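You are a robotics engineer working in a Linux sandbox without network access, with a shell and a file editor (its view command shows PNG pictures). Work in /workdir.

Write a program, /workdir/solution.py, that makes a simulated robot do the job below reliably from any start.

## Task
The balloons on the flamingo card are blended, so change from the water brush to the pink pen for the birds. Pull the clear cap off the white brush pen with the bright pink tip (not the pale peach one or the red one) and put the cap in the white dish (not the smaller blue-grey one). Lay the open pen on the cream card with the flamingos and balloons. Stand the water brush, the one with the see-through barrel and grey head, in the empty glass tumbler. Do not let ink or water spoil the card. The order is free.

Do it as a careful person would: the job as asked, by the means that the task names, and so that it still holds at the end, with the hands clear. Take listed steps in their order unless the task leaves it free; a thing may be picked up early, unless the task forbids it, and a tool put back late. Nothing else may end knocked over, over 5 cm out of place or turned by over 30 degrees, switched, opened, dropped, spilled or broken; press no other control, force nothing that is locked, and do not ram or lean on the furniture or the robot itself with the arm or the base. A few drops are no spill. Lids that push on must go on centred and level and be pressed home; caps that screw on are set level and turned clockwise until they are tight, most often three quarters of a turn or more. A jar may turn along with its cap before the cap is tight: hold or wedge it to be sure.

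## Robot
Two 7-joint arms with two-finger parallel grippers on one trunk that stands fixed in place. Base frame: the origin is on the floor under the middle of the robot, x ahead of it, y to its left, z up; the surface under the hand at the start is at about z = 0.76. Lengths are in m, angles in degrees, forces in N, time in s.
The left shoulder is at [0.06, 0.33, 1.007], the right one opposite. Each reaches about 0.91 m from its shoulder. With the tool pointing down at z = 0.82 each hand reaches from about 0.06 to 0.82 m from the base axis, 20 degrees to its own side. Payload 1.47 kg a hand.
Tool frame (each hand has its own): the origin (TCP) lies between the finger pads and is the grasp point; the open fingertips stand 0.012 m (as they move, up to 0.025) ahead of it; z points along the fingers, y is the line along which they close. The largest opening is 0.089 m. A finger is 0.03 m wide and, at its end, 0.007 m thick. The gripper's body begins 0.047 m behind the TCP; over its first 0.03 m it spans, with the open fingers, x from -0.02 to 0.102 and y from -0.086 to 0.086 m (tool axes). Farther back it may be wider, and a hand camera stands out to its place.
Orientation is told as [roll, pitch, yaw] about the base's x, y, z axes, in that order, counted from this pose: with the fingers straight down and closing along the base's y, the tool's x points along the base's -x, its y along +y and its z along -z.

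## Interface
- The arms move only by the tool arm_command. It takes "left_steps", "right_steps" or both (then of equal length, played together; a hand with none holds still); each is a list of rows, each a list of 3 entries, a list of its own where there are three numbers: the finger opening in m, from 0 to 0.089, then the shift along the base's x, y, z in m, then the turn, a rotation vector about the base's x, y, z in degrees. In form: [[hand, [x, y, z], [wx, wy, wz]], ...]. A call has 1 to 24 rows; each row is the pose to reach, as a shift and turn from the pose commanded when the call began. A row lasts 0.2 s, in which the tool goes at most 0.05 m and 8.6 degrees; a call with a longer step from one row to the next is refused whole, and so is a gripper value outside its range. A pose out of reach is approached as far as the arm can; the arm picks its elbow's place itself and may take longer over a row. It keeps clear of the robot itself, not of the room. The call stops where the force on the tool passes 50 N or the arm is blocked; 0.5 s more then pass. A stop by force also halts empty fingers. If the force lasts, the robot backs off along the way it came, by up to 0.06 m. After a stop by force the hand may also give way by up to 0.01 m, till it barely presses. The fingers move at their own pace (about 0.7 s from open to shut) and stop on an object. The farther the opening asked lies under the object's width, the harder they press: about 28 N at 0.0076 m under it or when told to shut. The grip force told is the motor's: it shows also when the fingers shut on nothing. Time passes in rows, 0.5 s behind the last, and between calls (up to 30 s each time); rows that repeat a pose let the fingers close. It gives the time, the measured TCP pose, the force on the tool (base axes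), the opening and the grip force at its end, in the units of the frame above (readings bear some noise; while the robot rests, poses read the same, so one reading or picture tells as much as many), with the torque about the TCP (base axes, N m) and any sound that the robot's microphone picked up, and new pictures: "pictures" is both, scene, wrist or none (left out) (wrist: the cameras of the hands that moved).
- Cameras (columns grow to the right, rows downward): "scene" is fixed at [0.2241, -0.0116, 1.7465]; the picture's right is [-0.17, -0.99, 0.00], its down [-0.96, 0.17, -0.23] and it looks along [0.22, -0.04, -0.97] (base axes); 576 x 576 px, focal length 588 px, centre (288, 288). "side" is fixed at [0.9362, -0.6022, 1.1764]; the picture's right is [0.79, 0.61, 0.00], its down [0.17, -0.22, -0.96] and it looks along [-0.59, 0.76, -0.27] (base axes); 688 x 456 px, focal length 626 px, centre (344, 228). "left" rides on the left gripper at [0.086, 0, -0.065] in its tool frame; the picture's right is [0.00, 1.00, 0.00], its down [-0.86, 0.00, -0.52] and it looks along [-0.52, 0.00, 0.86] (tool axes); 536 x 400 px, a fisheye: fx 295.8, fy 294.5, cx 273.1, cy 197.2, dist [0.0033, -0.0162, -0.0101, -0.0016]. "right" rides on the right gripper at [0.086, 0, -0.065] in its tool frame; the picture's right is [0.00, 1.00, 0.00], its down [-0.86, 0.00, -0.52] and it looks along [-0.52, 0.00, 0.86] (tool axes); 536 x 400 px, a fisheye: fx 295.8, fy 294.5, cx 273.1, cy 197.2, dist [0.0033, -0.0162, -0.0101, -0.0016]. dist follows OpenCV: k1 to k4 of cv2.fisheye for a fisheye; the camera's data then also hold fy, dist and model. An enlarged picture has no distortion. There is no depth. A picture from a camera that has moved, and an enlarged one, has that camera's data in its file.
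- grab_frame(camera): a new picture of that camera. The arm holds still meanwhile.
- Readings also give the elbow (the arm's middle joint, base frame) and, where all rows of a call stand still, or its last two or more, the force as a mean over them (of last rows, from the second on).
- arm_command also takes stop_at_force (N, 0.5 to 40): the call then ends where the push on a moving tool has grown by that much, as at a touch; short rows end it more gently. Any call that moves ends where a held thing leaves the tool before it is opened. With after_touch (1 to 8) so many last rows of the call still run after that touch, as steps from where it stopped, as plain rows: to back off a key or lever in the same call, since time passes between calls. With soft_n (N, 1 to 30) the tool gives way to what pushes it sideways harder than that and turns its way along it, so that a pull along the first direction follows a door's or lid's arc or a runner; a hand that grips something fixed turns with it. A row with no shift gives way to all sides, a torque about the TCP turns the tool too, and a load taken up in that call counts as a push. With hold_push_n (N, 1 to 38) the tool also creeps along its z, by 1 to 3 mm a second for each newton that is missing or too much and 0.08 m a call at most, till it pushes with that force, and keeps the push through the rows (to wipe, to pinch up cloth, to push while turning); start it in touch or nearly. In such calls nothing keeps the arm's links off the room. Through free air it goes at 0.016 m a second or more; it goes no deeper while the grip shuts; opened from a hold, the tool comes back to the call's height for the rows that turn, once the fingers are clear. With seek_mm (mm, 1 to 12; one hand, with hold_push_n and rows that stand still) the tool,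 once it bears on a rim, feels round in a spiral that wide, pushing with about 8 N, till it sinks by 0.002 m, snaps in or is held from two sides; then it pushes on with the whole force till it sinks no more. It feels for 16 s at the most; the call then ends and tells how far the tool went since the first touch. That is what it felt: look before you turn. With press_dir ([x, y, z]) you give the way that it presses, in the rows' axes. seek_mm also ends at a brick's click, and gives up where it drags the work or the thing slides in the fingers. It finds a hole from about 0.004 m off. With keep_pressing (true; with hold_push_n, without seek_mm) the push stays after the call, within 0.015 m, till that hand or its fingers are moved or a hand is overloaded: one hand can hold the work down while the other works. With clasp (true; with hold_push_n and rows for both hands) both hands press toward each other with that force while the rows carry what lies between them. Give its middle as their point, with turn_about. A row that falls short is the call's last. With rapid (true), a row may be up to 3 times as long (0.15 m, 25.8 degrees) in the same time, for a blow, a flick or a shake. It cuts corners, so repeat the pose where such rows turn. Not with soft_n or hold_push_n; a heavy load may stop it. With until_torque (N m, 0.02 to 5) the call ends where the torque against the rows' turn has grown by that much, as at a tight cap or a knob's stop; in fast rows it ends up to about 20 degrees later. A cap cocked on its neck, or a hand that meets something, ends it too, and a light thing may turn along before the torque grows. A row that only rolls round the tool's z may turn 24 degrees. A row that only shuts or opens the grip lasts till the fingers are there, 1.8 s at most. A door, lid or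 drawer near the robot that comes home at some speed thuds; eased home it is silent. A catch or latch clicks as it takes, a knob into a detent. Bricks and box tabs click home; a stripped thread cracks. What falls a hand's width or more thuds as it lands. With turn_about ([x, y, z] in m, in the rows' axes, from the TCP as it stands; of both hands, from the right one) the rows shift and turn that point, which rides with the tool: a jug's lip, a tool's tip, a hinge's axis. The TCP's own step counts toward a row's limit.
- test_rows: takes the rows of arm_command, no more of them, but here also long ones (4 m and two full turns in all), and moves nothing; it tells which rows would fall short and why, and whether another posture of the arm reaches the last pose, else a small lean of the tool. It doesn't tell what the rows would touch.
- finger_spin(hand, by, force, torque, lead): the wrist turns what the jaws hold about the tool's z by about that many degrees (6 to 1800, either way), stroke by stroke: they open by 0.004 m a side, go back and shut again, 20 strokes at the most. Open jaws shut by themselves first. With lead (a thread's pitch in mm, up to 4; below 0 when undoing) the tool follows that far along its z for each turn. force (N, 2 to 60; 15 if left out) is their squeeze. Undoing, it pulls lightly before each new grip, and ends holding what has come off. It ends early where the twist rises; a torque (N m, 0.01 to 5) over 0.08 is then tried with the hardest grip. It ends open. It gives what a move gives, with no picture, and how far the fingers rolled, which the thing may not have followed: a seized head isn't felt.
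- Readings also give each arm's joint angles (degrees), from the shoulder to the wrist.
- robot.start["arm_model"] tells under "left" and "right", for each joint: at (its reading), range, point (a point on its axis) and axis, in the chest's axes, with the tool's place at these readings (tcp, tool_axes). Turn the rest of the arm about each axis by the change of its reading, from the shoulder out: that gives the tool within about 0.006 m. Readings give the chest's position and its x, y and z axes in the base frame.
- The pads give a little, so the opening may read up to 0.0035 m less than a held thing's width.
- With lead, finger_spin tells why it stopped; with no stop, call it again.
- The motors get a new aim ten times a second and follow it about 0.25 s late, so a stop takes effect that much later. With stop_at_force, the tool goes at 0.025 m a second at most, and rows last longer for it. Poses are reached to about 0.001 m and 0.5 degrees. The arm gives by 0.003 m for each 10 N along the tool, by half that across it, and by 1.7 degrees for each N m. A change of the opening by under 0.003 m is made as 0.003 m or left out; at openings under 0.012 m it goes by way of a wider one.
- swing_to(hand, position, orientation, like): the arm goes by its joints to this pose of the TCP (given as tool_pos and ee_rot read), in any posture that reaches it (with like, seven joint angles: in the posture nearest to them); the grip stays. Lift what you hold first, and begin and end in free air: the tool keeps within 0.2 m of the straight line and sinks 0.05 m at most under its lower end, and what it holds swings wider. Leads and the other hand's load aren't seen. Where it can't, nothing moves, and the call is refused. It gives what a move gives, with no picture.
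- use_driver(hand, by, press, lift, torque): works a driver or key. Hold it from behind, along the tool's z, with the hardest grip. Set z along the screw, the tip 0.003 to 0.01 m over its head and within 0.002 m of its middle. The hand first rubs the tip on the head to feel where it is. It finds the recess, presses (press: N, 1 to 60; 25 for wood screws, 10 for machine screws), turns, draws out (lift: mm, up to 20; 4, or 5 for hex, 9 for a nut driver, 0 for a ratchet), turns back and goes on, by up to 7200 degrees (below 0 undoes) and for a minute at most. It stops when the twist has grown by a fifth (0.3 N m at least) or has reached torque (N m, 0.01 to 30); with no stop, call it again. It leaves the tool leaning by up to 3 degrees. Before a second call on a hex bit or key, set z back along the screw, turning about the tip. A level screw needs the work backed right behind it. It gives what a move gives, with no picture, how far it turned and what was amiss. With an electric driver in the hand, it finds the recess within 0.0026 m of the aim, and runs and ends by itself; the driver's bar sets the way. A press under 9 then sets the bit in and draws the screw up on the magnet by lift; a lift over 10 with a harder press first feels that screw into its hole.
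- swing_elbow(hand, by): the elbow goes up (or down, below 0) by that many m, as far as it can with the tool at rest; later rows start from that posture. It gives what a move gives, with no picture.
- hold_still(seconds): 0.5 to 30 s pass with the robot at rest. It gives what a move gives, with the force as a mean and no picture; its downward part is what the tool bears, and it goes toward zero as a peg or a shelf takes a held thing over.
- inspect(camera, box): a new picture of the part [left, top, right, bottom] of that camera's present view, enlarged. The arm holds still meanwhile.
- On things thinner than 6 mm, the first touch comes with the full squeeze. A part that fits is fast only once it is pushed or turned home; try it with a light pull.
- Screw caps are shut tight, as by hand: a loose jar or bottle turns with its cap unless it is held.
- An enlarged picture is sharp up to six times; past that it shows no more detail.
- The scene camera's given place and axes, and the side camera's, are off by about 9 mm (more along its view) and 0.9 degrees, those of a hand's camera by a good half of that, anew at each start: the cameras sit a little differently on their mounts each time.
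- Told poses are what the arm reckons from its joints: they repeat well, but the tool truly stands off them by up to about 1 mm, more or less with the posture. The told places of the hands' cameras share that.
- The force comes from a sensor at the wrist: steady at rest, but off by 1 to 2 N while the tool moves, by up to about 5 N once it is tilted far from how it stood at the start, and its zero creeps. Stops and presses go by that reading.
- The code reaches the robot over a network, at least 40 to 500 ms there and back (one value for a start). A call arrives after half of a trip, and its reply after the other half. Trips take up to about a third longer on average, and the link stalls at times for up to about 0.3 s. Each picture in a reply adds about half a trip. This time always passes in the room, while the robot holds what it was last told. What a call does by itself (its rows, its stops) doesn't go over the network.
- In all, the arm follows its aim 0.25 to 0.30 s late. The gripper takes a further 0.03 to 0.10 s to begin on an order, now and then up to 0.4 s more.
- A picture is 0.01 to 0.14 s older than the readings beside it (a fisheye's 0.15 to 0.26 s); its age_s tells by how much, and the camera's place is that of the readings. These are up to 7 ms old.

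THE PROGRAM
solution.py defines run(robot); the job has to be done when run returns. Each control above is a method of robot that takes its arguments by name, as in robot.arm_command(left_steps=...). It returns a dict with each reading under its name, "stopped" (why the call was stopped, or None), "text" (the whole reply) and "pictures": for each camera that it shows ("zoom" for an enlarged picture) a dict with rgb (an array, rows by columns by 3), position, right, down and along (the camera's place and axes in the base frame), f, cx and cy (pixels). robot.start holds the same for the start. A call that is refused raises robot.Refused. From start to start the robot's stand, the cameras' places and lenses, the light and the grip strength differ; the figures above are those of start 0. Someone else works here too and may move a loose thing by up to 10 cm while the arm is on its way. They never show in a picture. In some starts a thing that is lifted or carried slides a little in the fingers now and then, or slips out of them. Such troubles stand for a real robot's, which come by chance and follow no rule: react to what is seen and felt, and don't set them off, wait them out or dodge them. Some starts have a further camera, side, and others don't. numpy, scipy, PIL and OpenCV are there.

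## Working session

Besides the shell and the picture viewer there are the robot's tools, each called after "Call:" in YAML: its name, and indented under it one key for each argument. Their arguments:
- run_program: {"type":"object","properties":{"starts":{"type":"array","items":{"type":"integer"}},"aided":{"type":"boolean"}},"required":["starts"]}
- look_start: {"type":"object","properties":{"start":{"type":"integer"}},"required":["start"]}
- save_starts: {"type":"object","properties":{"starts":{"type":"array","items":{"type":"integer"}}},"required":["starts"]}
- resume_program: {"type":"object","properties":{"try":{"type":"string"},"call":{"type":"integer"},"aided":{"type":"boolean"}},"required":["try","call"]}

Start 0 reads:
t: 0.0
left_tool_pos: [0.3635, 0.1475, 1.1204]
left_ee_rot: [-0.1, -0.1, 0.1]
left_contact_force: [0.0, 0.0, 0.0]
left_moment: [0.0, 0.0, 0.0]
left_opening: 0.0888
left_finger_force: 0.0
left_joint angles: [69.8, -27.3, -28.3, 113.9, -12.6, 90.4, -135.9]
left_elbow: [0.0511, 0.426, 1.289]
right_tool_pos: [0.3586, -0.1565, 1.1375]
right_ee_rot: [0.0, 0.0, 0.0]
right_contact_force: [0.0, 0.0, 0.0]
right_moment: [0.0, 0.0, 0.0]
right_opening: 0.0888
right_finger_force: 0.1
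right_joint angles: [69.1, -28.1, -27.5, 111.7, -12.6, 93.6, -136.4]
right_elbow: [0.0481, -0.4289, 1.287]
chest position: [-0.0001, 0.0, 1.0069]
chest axes: [[1.0, -0.0002, 0.0], [0.0002, 1.0, 0.0], [0.0, 0.0, 1.0]]
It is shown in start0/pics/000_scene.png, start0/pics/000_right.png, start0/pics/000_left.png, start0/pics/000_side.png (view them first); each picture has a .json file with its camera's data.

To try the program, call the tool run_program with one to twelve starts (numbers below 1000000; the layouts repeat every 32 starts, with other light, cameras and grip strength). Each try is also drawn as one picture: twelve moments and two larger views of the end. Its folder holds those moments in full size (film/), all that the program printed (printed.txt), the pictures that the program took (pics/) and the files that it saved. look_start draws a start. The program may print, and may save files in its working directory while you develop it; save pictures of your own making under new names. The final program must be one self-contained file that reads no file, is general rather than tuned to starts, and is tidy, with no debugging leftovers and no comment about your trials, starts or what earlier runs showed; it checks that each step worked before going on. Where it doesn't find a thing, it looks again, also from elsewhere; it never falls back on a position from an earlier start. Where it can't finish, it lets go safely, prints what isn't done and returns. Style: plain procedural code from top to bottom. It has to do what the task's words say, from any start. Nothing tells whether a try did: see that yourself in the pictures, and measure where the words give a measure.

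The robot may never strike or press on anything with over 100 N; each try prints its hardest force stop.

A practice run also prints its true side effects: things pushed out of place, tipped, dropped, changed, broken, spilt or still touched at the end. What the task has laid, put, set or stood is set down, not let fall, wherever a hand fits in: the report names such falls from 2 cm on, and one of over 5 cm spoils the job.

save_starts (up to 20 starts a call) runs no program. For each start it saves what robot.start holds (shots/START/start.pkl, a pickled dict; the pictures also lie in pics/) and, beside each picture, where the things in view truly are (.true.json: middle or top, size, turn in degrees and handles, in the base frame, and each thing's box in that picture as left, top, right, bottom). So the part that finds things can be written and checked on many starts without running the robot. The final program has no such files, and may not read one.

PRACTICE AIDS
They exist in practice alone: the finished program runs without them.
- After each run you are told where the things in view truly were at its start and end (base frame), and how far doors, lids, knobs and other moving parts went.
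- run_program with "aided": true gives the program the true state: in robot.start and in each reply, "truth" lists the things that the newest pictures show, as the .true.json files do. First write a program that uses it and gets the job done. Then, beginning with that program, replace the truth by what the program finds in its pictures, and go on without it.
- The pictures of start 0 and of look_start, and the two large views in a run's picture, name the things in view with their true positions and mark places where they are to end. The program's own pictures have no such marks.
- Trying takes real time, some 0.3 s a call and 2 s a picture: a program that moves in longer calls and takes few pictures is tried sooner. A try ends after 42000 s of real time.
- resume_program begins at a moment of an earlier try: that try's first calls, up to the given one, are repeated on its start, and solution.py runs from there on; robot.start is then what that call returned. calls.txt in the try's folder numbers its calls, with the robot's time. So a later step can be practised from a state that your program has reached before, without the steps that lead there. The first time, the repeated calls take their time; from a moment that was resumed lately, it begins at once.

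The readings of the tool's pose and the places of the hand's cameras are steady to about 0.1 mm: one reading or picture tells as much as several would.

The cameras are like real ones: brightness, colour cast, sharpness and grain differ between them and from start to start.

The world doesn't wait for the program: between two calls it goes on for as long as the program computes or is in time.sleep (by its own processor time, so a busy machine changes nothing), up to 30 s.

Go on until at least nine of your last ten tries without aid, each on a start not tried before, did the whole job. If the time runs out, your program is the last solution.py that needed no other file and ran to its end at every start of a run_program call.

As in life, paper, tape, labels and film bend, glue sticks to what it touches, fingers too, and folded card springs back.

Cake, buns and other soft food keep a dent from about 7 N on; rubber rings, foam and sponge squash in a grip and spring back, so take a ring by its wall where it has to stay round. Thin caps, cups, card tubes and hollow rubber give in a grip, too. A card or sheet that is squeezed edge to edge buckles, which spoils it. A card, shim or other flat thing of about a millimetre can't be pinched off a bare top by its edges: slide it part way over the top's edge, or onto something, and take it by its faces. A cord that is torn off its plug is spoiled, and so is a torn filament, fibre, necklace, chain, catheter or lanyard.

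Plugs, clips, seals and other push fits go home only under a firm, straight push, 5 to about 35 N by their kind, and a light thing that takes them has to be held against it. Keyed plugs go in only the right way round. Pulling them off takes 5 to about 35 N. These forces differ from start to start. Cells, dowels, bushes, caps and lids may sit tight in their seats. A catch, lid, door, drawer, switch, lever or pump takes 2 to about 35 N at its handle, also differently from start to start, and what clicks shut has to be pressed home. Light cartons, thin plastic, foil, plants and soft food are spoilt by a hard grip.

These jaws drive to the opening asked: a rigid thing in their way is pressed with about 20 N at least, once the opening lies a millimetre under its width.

```bash
cd /workdir; ls -laR . | head -50; cat start0/pics/*.json; nproc; free -g; python3 -c "import sys; print(sys.version)"; pip list 2>/dev/null | head -50
```

```text
.:
total 16
drwxr-xr-x  4 agent agent 4096 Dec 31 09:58 .
drwxr-xr-x 22 root  root  4096 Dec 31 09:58 ..
drwxr-xr-x  2 agent agent 4096 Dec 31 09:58 pics
drwxr-xr-x  3 agent agent 4096 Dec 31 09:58 start0

./pics:
total 8
drwxr-xr-x 2 agent agent 4096 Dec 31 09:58 .
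drwxr-xr-x 4 agent agent 4096 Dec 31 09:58 ..

./start0:
total 12
drwxr-xr-x 3 agent agent 4096 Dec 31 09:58 .
drwxr-xr-x 4 agent agent 4096 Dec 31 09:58 ..
drwxr-xr-x 2 agent agent 4096 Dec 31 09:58 pics

./start0/pics:
total 1588
drwxr-xr-x 2 agent agent   4096 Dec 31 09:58 .
drwxr-xr-x 3 agent agent   4096 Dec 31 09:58 ..
-rw-r--r-- 1 agent agent    274 Jan  1  1970 000_left.json
-rw-r--r-- 1 agent agent 297956 Jan  1  1970 000_left.png
-rw-r--r-- 1 agent agent    276 Jan  1  1970 000_right.json
-rw-r--r-- 1 agent agent 278448 Jan  1  1970 000_right.png
-rw-r--r-- 1 agent agent    199 Jan  1  1970 000_scene.json
-rw-r--r-- 1 agent agent 529391 Jan  1  1970 000_scene.png
-rw-r--r-- 1 agent agent    198 Jan  1  1970 000_side.json
-rw-r--r-- 1 agent agent 487594 Jan  1  1970 000_side.png
{"position": [0.2768, 0.1473, 1.1839], "right": [-0.0008, 1.0, -0.0019], "down": [0.8555, 0.0018, 0.5178], "along": [0.5178, -0.0012, -0.8555], "f": 295.8, "cx": 273.1, "cy": 197.2, "fy": 294.5, "dist": [0.0033, -0.0162, -0.0101, -0.0016], "model": "fisheye", "age_s": 0.21}{"position": [0.2726, -0.1566, 1.2024], "right": [-0.0003, 1.0, -0.0018], "down": [0.8562, 0.0012, 0.5167], "along": [0.5167, -0.0014, -0.8562], "f": 295.8, "cx": 273.1, "cy": 197.2, "fy": 294.5, "dist": [0.0033, -0.0162, -0.0101, -0.0016], "model": "fisheye", "age_s": 0.251}{"position": [0.2241, -0.0116, 1.7465], "right": [-0.1703, -0.9854, 0.0], "down": [-0.9598, 0.1658, -0.2264], "along": [0.2231, -0.0385, -0.974], "f": 588.5, "cx": 288.0, "cy": 288.0, "age_s": 0.071}{"position": [0.9362, -0.6022, 1.1764], "right": [0.7904, 0.6126, 0.0], "down": [0.1679, -0.2167, -0.9617], "along": [-0.5892, 0.7601, -0.2741], "f": 626.4, "cx": 344.0, "cy": 228.0, "age_s": 0.115}2
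               total        used        free      shared  buff/cache   available
Mem:               3           0           3           0           0           3
Swap:              0           0           0
3.13.15 (main, Aug  5 2026, 12:25:43) [GCC 15.3.0]
```

View /workdir/start0/pics/000_scene.png

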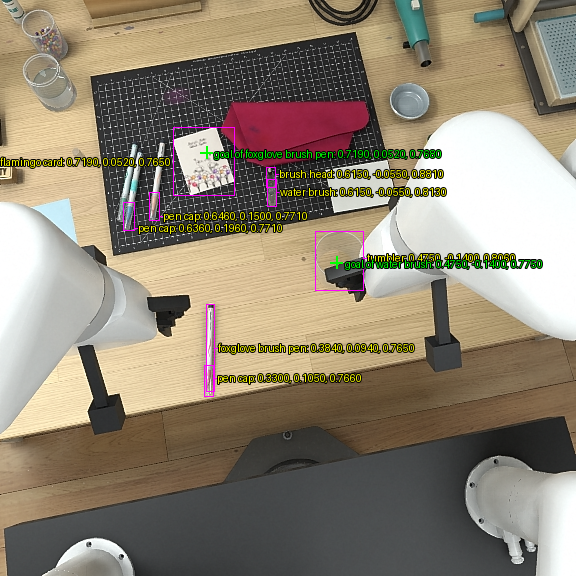

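View /workdir/start0/pics/000_right.png

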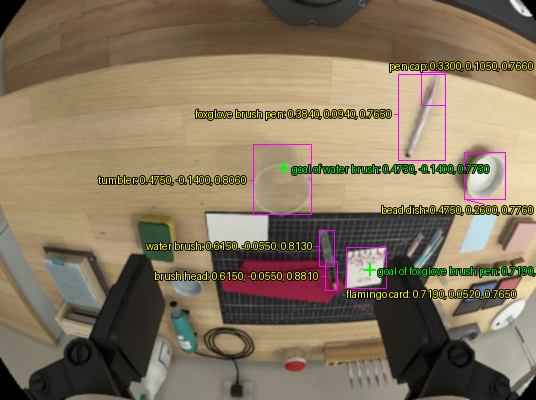

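View /workdir/start0/pics/000_left.png

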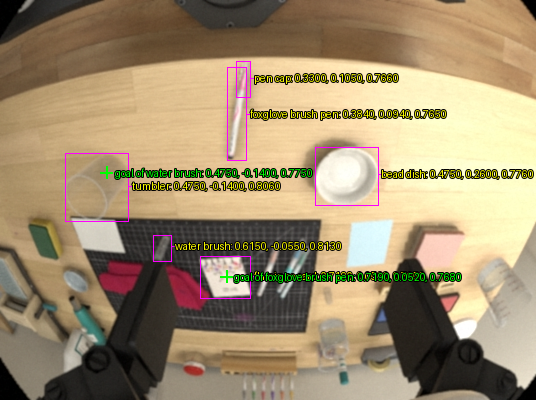

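View /workdir/start0/pics/000_side.png

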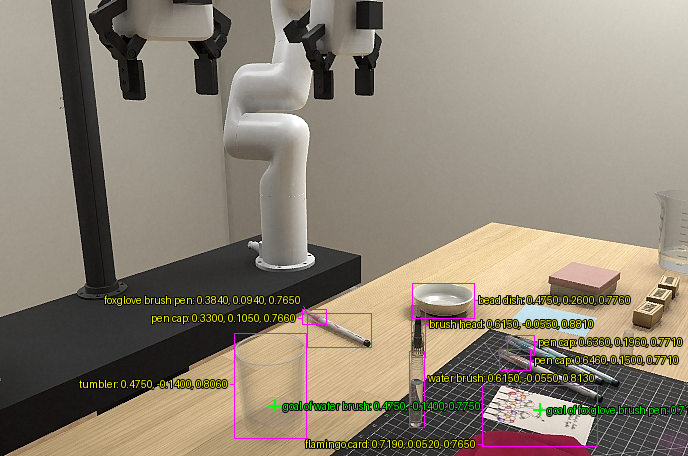

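Call:
save_starts:
  starts: [0,1,2,3,4,5,6,7,8,9,10,11,12,13,14,15]

```text
shots/0: start.pkl, pics/000_scene.true.json, pics/000_right.true.json, pics/000_left.true.json, pics/000_side.true.json
shots/1: start.pkl, pics/000_scene.true.json, pics/000_right.true.json, pics/000_left.true.json, pics/000_side.true.json
shots/2: start.pkl, pics/000_scene.true.json, pics/000_right.true.json, pics/000_left.true.json, pics/000_side.true.json
shots/3: start.pkl, pics/000_scene.true.json, pics/000_right.true.json, pics/000_left.true.json, pics/000_side.true.json
shots/4: start.pkl, pics/000_scene.true.json, pics/000_right.true.json, pics/000_left.true.json, pics/000_side.true.json
shots/5: start.pkl, pics/000_scene.true.json, pics/000_right.true.json, pics/000_left.true.json, pics/000_side.true.json
shots/6: start.pkl, pics/000_scene.true.json, pics/000_right.true.json, pics/000_left.true.json, pics/000_side.true.json
shots/7: start.pkl, pics/000_scene.true.json, pics/000_right.true.json, pics/000_left.true.json, pics/000_side.true.json
shots/8: start.pkl, pics/000_scene.true.json, pics/000_right.true.json, pics/000_left.true.json, pics/000_side.true.json
shots/9: start.pkl, pics/000_scene.true.json, pics/000_right.true.json, pics/000_left.true.json, pics/000_side.true.json
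shots/10: start.pkl, pics/000_scene.true.json, pics/000_right.true.json, pics/000_left.true.json, pics/000_side.true.json
shots/11: start.pkl, pics/000_scene.true.json, pics/000_right.true.json, pics/000_left.true.json, pics/000_side.true.json
shots/12: start.pkl, pics/000_scene.true.json, pics/000_right.true.json, pics/000_left.true.json, pics/000_side.true.json
shots/13: start.pkl, pics/000_scene.true.json, pics/000_right.true.json, pics/000_left.true.json, pics/000_side.true.json
shots/14: start.pkl, pics/000_scene.true.json, pics/000_right.true.json, pics/000_left.true.json, pics/000_side.true.json
shots/15: start.pkl, pics/000_scene.true.json, pics/000_right.true.json, pics/000_left.true.json, pics/000_side.true.json
```

Call:
save_starts:
  starts: [16,17,18,19,20,21,22,23,24,25,26,27,28,29,30,31]

```text
shots/16: start.pkl, pics/000_scene.true.json, pics/000_right.true.json, pics/000_left.true.json, pics/000_side.true.json
shots/17: start.pkl, pics/000_scene.true.json, pics/000_right.true.json, pics/000_left.true.json, pics/000_side.true.json
shots/18: start.pkl, pics/000_scene.true.json, pics/000_right.true.json, pics/000_left.true.json, pics/000_side.true.json
shots/19: start.pkl, pics/000_scene.true.json, pics/000_right.true.json, pics/000_left.true.json, pics/000_side.true.json
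shots/20: start.pkl, pics/000_scene.true.json, pics/000_right.true.json, pics/000_left.true.json, pics/000_side.true.json
shots/21: start.pkl, pics/000_scene.true.json, pics/000_right.true.json, pics/000_left.true.json, pics/000_side.true.json
shots/22: start.pkl, pics/000_scene.true.json, pics/000_right.true.json, pics/000_left.true.json, pics/000_side.true.json
shots/23: start.pkl, pics/000_scene.true.json, pics/000_right.true.json, pics/000_left.true.json, pics/000_side.true.json
shots/24: start.pkl, pics/000_scene.true.json, pics/000_right.true.json, pics/000_left.true.json, pics/000_side.true.json
shots/25: start.pkl, pics/000_scene.true.json, pics/000_right.true.json, pics/000_left.true.json, pics/000_side.true.json
shots/26: start.pkl, pics/000_scene.true.json, pics/000_right.true.json, pics/000_left.true.json, pics/000_side.true.json
shots/27: start.pkl, pics/000_scene.true.json, pics/000_right.true.json, pics/000_left.true.json, pics/000_side.true.json
shots/28: start.pkl, pics/000_scene.true.json, pics/000_right.true.json, pics/000_left.true.json, pics/000_side.true.json
shots/29: start.pkl, pics/000_scene.true.json, pics/000_right.true.json, pics/000_left.true.json, pics/000_side.true.json
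shots/30: start.pkl, pics/000_scene.true.json, pics/000_right.true.json, pics/000_left.true.json, pics/000_side.true.json
shots/31: start.pkl, pics/000_scene.true.json, pics/000_right.true.json, pics/000_left.true.json, pics/000_side.true.json
```

```bash
cd /workdir; ls shots/0/pics; for c in scene left side; do cat shots/0/pics/000_$c.true.json; echo; done; python3 -c "
import pickle,pprint
d=pickle.load(open('shots/0/start.pkl','rb'))
for k,v in d.items():
    if k=='pictures':
        for c,p in v.items(): print(c,{a:(b if a!='rgb' else b.shape) for a,b in p.items()})
    else: print(k,':',v)
"; python3 -c "import cv2,scipy,numpy,PIL; print(cv2.__version__,scipy.__version__,numpy.__version__,PIL.__version__)"; python3 -c "import torch"; python3 -c "import sklearn"; python3 -c "import matplotlib"; which gcc g++ cc
```

```text
000_left.json
000_left.png
000_left.true.json
000_right.json
000_right.png
000_right.true.json
000_scene.json
000_scene.png
000_scene.true.json
000_side.json
000_side.png
000_side.true.json
{"time_s": 0.0, "things": [{"name": "foxglove brush pen", "centre": [0.384, 0.094, 0.765], "size": [0.01, 0.01, 0.145], "yaw": -90.0, "tilt": 89, "foot_top_z": [0.759, 0.772], "box": [206, 304, 214, 391]}, {"name": "flamingo card", "centre": [0.719, 0.052, 0.765], "corners": [[0.78, 0.019, 0.765], [0.769, 0.1, 0.765], [0.657, 0.085, 0.765], [0.668, 0.003, 0.765]], "top_z": 0.765, "own_corners": [[0.657, 0.085, 0.765], [0.668, 0.003, 0.765], [0.78, 0.019, 0.765], [0.769, 0.1, 0.765]], "lies_open": 1.0, "box": [173, 127, 234, 195]}, {"name": "water brush", "centre": [0.615, -0.055, 0.813], "size": [0.014, 0.014, 0.096], "yaw": -90.0, "tilt": 0, "foot_top_z": [0.765, 0.861], "box": [267, 179, 276, 206]}, {"name": "tumbler", "centre": [0.475, -0.14, 0.806], "size":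 [0.08, 0.078, 0.092], "yaw": -90.0, "tilt": 0, "foot_top_z": [0.76, 0.852], "box": [315, 231, 363, 290]}, {"name": "pen cap", "centre": [0.33, 0.105, 0.766], "size": [0.012, 0.012, 0.049], "yaw": -90.0, "tilt": 89, "foot_top_z": [0.759, 0.773], "box": [204, 365, 213, 396]}, {"name": "brush head", "centre": [0.615, -0.055, 0.881], "size": [0.015, 0.014, 0.057], "yaw": -90.0, "tilt": 0, "foot_top_z": [0.853, 0.91], "box": [266, 167, 275, 187]}, {"name": "bead dish", "centre": [0.475, 0.26, 0.776], "size": [0.1, 0.098, 0.031], "yaw": -90.0, "tilt": 0, "foot_top_z": [0.76, 0.791]}, {"name": "pen cap", "centre": [0.636, 0.196, 0.771], "size": [0.013, 0.013, 0.049], "yaw": -105.0, "tilt": 89, "foot_top_z": [0.762, 0.78], "box": [123, 202, 134, 230]}, {"name": "pen cap", "centre": [0.646, 0.15, 0.771], "size": [0.013, 0.013, 0.049], "yaw": -103.0, "tilt": 89, "foot_top_z": [0.762, 0.78], "box": [149, 192, 159, 220]}]}
{"time_s": 0.0, "things": [{"name": "foxglove brush pen", "centre": [0.384, 0.094, 0.765], "size": [0.01, 0.01, 0.145], "yaw": -90.0, "tilt": 89, "foot_top_z": [0.759, 0.772], "box": [227, 67, 246, 160]}, {"name": "flamingo card", "centre": [0.719, 0.052, 0.765], "corners": [[0.78, 0.019, 0.765], [0.769, 0.1, 0.765], [0.657, 0.085, 0.765], [0.668, 0.003, 0.765]], "top_z": 0.765, "own_corners": [[0.657, 0.085, 0.765], [0.668, 0.003, 0.765], [0.78, 0.019, 0.765], [0.769, 0.1, 0.765]], "lies_open": 1.0, "box": [200, 256, 250, 298]}, {"name": "water brush", "centre": [0.615, -0.055, 0.813], "size": [0.014, 0.014, 0.096], "yaw": -90.0, "tilt": 0, "foot_top_z": [0.765, 0.861], "box": [153, 235, 171, 261]}, {"name": "tumbler", "centre": [0.475, -0.14, 0.806], "size": [0.08, 0.078, 0.092], "yaw": -90.0, "tilt": 0, "foot_top_z": [0.76, 0.852], "box": [65, 153, 128, 221]},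 {"name": "pen cap", "centre": [0.33, 0.105, 0.766], "size": [0.012, 0.012, 0.049], "yaw": -90.0, "tilt": 89, "foot_top_z": [0.759, 0.773], "box": [236, 61, 250, 97]}, {"name": "brush head", "centre": [0.615, -0.055, 0.881], "size": [0.015, 0.014, 0.057], "yaw": -90.0, "tilt": 0, "foot_top_z": [0.853, 0.91]}, {"name": "bead dish", "centre": [0.475, 0.26, 0.776], "size": [0.1, 0.098, 0.031], "yaw": -90.0, "tilt": 0, "foot_top_z": [0.76, 0.791], "box": [315, 147, 378, 205]}, {"name": "pen cap", "centre": [0.636, 0.196, 0.771], "size": [0.013, 0.013, 0.049], "yaw": -105.0, "tilt": 89, "foot_top_z": [0.762, 0.78]}, {"name": "pen cap", "centre": [0.646, 0.15, 0.771], "size": [0.013, 0.013, 0.049], "yaw": -103.0, "tilt": 89, "foot_top_z": [0.762, 0.78]}]}
{"time_s": 0.0, "things": [{"name": "foxglove brush pen", "centre": [0.384, 0.094, 0.765], "size": [0.01, 0.01, 0.145], "yaw": -90.0, "tilt": 89, "foot_top_z": [0.759, 0.772], "box": [307, 313, 371, 347]}, {"name": "flamingo card", "centre": [0.719, 0.052, 0.765], "corners": [[0.78, 0.019, 0.765], [0.769, 0.1, 0.765], [0.657, 0.085, 0.765], [0.668, 0.003, 0.765]], "top_z": 0.765, "own_corners": [[0.657, 0.085, 0.765], [0.668, 0.003, 0.765], [0.78, 0.019, 0.765], [0.769, 0.1, 0.765]], "lies_open": 1.0, "box": [482, 385, 597, 446]}, {"name": "water brush", "centre": [0.615, -0.055, 0.813], "size": [0.014, 0.014, 0.096], "yaw": -90.0, "tilt": 0, "foot_top_z": [0.765, 0.861], "box": [409, 351, 424, 427]}, {"name": "tumbler", "centre": [0.475, -0.14, 0.806], "size": [0.08, 0.078, 0.092], "yaw": -90.0, "tilt": 0, "foot_top_z": [0.76, 0.852], "box": [234, 333, 306, 438]}, {"name": "pen cap", "centre": [0.33, 0.105, 0.766], "size": [0.012, 0.012, 0.049], "yaw": -90.0, "tilt": 89, "foot_top_z": [0.759, 0.773], "box": [302, 309, 326, 324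]}, {"name": "brush head", "centre": [0.615, -0.055, 0.881], "size": [0.015, 0.014, 0.057], "yaw": -90.0, "tilt": 0, "foot_top_z": [0.853, 0.91], "box": [411, 305, 425, 357]}, {"name": "bead dish", "centre": [0.475, 0.26, 0.776], "size": [0.1, 0.098, 0.031], "yaw": -90.0, "tilt": 0, "foot_top_z": [0.76, 0.791], "box": [412, 283, 474, 318]}, {"name": "pen cap", "centre": [0.636, 0.196, 0.771], "size": [0.013, 0.013, 0.049], "yaw": -105.0, "tilt": 89, "foot_top_z": [0.762, 0.78], "box": [507, 335, 534, 355]}, {"name": "pen cap", "centre": [0.646, 0.15, 0.771], "size": [0.013, 0.013, 0.049], "yaw": -103.0, "tilt": 89, "foot_top_z": [0.762, 0.78], "box": [499, 349, 530, 370]}]}
stopped : None
text : t: 0.0
left_tool_pos: [0.3635, 0.1475, 1.1204]
left_ee_rot: [-0.1, -0.1, 0.1]
left_contact_force: [0.0, 0.0, 0.0]
left_moment: [0.0, 0.0, 0.0]
left_opening: 0.0888
left_finger_force: 0.0
left_joint angles: [69.8, -27.3, -28.3, 113.9, -12.6, 90.4, -135.9]
left_elbow: [0.0511, 0.426, 1.289]
right_tool_pos: [0.3586, -0.1565, 1.1375]
right_ee_rot: [0.0, 0.0, 0.0]
right_contact_force: [0.0, 0.0, 0.0]
right_moment: [0.0, 0.0, 0.0]
right_opening: 0.0888
right_finger_force: 0.1
right_joint angles: [69.1, -28.1, -27.5, 111.7, -12.6, 93.6, -136.4]
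right_elbow: [0.0481, -0.4289, 1.287]
chest position: [-0.0001, 0.0, 1.0069]
chest axes: [[1.0, -0.0002, 0.0], [0.0002, 1.0, 0.0], [0.0, 0.0, 1.0]]
t : 0.0
left_tool_pos : [0.3635, 0.1475, 1.1204]
left_ee_rot : [-0.1, -0.1, 0.1]
left_contact_force : [0.0, 0.0, 0.0]
left_moment : [0.0, 0.0, 0.0]
left_opening : 0.0888
left_finger_force : 0.0
left_joint angles : [69.8, -27.3, -28.3, 113.9, -12.6, 90.4, -135.9]
left_elbow : [0.0511, 0.426, 1.289]
right_tool_pos : [0.3586, -0.1565, 1.1375]
right_ee_rot : [0.0, 0.0, 0.0]
right_contact_force : [0.0, 0.0, 0.0]
right_moment : [0.0, 0.0, 0.0]
right_opening : 0.0888
right_finger_force : 0.1
right_joint angles : [69.1, -28.1, -27.5, 111.7, -12.6, 93.6, -136.4]
right_elbow : [0.0481, -0.4289, 1.287]
chest position : [-0.0001, 0.0, 1.0069]
chest axes : [[1.0, -0.0002, 0.0], [0.0002, 1.0, 0.0], [0.0, 0.0, 1.0]]
scene {'position': array([ 0.2241, -0.0116,  1.7465]), 'right': array([-0.1703, -0.9854,  0.    ]), 'down': array([-0.9598,  0.1658, -0.2264]), 'along': array([ 0.2231, -0.0385, -0.974 ]), 'f': 588.5, 'cx': 288.0, 'cy': 288.0, 'age_s': 0.071, 'rgb': (576, 576, 3)}
right {'position': array([ 0.2726, -0.1566,  1.2024]), 'right': array([-3.0e-04,  1.0e+00, -1.8e-03]), 'down': array([0.8562, 0.0012, 0.5167]), 'along': array([ 0.5167, -0.0014, -0.8562]), 'f': 295.8, 'cx': 273.1, 'cy': 197.2, 'fy': 294.5, 'dist': array([ 0.0033, -0.0162, -0.0101, -0.0016]), 'model': 'fisheye', 'age_s': 0.251, 'rgb': (400, 536, 3)}
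left {'position': array([0.2768, 0.1473, 1.1839]), 'right': array([-8.0e-04,  1.0e+00, -1.9e-03]), 'down': array([0.8555, 0.0018, 0.5178]), 'along': array([ 0.5178, -0.0012, -0.8555]), 'f': 295.8, 'cx': 273.1, 'cy': 197.2, 'fy': 294.5, 'dist': array([ 0.0033, -0.0162, -0.0101, -0.0016]), 'model': 'fisheye', 'age_s': 0.21, 'rgb': (400, 536, 3)}
side {'position': array([ 0.9362, -0.6022,  1.1764]), 'right': array([0.7904, 0.6126, 0.    ]), 'down': array([ 0.1679, -0.2167, -0.9617]), 'along': array([-0.5892,  0.7601, -0.2741]), 'f': 626.4, 'cx': 344.0, 'cy': 228.0, 'age_s': 0.115, 'rgb': (456, 688, 3)}
arm_model : {'left': {'at': [69.79, -27.32, -28.35, 113.94, -12.59, 90.41, -135.86], 'range': [[-175.0, 175.0], [-116.0, 118.0], [-175.0, 175.0], [-3.0, 181.0], [-175.0, 175.0], [-95.0, 178.0], [-175.0, 175.0]], 'point': [[0.06, 0.33, 0.0], [0.06, 0.33, 0.0], [0.0135, 0.4562, 0.2603], [0.0511, 0.4263, 0.2815], [0.3085, 0.2007, 0.3601], [0.3085, 0.2007, 0.3601], [0.3632, 0.1477, 0.2632]], 'axis': [[0.0, 0.0, -1.0], [0.9384, 0.3455, 0.0], [0.1586, -0.4307, -0.8885], [0.6801, 0.7, -0.2179], [-0.7185, 0.6955, -0.0086], [0.6955, 0.7185, 0.0001], [-0.0011, 0.0009, 1.0]], 'slides': [False, False, False, False, False, False, False], 'tcp': [0.3633, 0.1476, 0.1134], 'tool_axes': [[-1.0, -0.0012, -0.0011], [-0.0012, 1.0, -0.0009], [0.0011, -0.0009, -1.0]]}, 'right': {'at': [69.07, -28.13, -27.48, 111.68, -12.62, 93.61, -136.41], 'range': [[-175.0, 175.0], [-116.0, 118.0], [-175.0, 175.0], [-3.0, 181.0], [-175.0, 175.0], [-95.0, 178.0], [-175.0, 175.0]], 'point': [[0.06, -0.33, 0.0], [0.06, -0.33, 0.0], [0.0107, -0.459, 0.2584], [0.048, -0.4293, 0.2804], [0.3036, -0.209, 0.3774], [0.3036, -0.209, 0.3774], [0.3586, -0.1566, 0.2804]], 'axis': [[0.0, 0.0, 1.0], [-0.934, 0.3572, 0.0], [-0.1684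, -0.4403, 0.8819], [-0.6833, 0.697, 0.2176], [0.7224, 0.6886, 0.0628], [-0.6899, 0.7239, -0.0005], [0.0002, -0.0005, -1.0]], 'slides': [False, False, False, False, False, False, False], 'tcp': [0.3587, -0.1566, 0.1306], 'tool_axes': [[-1.0, -0.0007, -0.0002], [-0.0007, 1.0, -0.0005], [0.0002, -0.0005, -1.0]]}}
4.12.0 1.16.1 2.3.5 12.3.0Traceback (most recent call last):
  File "<string>", line 1, in <module>
    import torch
ModuleNotFoundError: No module named 'torch'
Traceback (most recent call last):
  File "<string>", line 1, in <module>
    import sklearn
ModuleNotFoundError: No module named 'sklearn'
Traceback (most recent call last):
  File "<string>", line 1, in <module>
    import matplotlib
ModuleNotFoundError: No module named 'matplotlib'
which: no gcc in (/usr/local/sbin:/usr/local/bin:/usr/sbin:/usr/bin:/sbin:/bin)
which: no g++ in (/usr/local/sbin:/usr/local/bin:/usr/sbin:/usr/bin:/sbin:/bin)
which: no cc in (/usr/local/sbin:/usr/local/bin:/usr/sbin:/usr/bin:/sbin:/bin)
```

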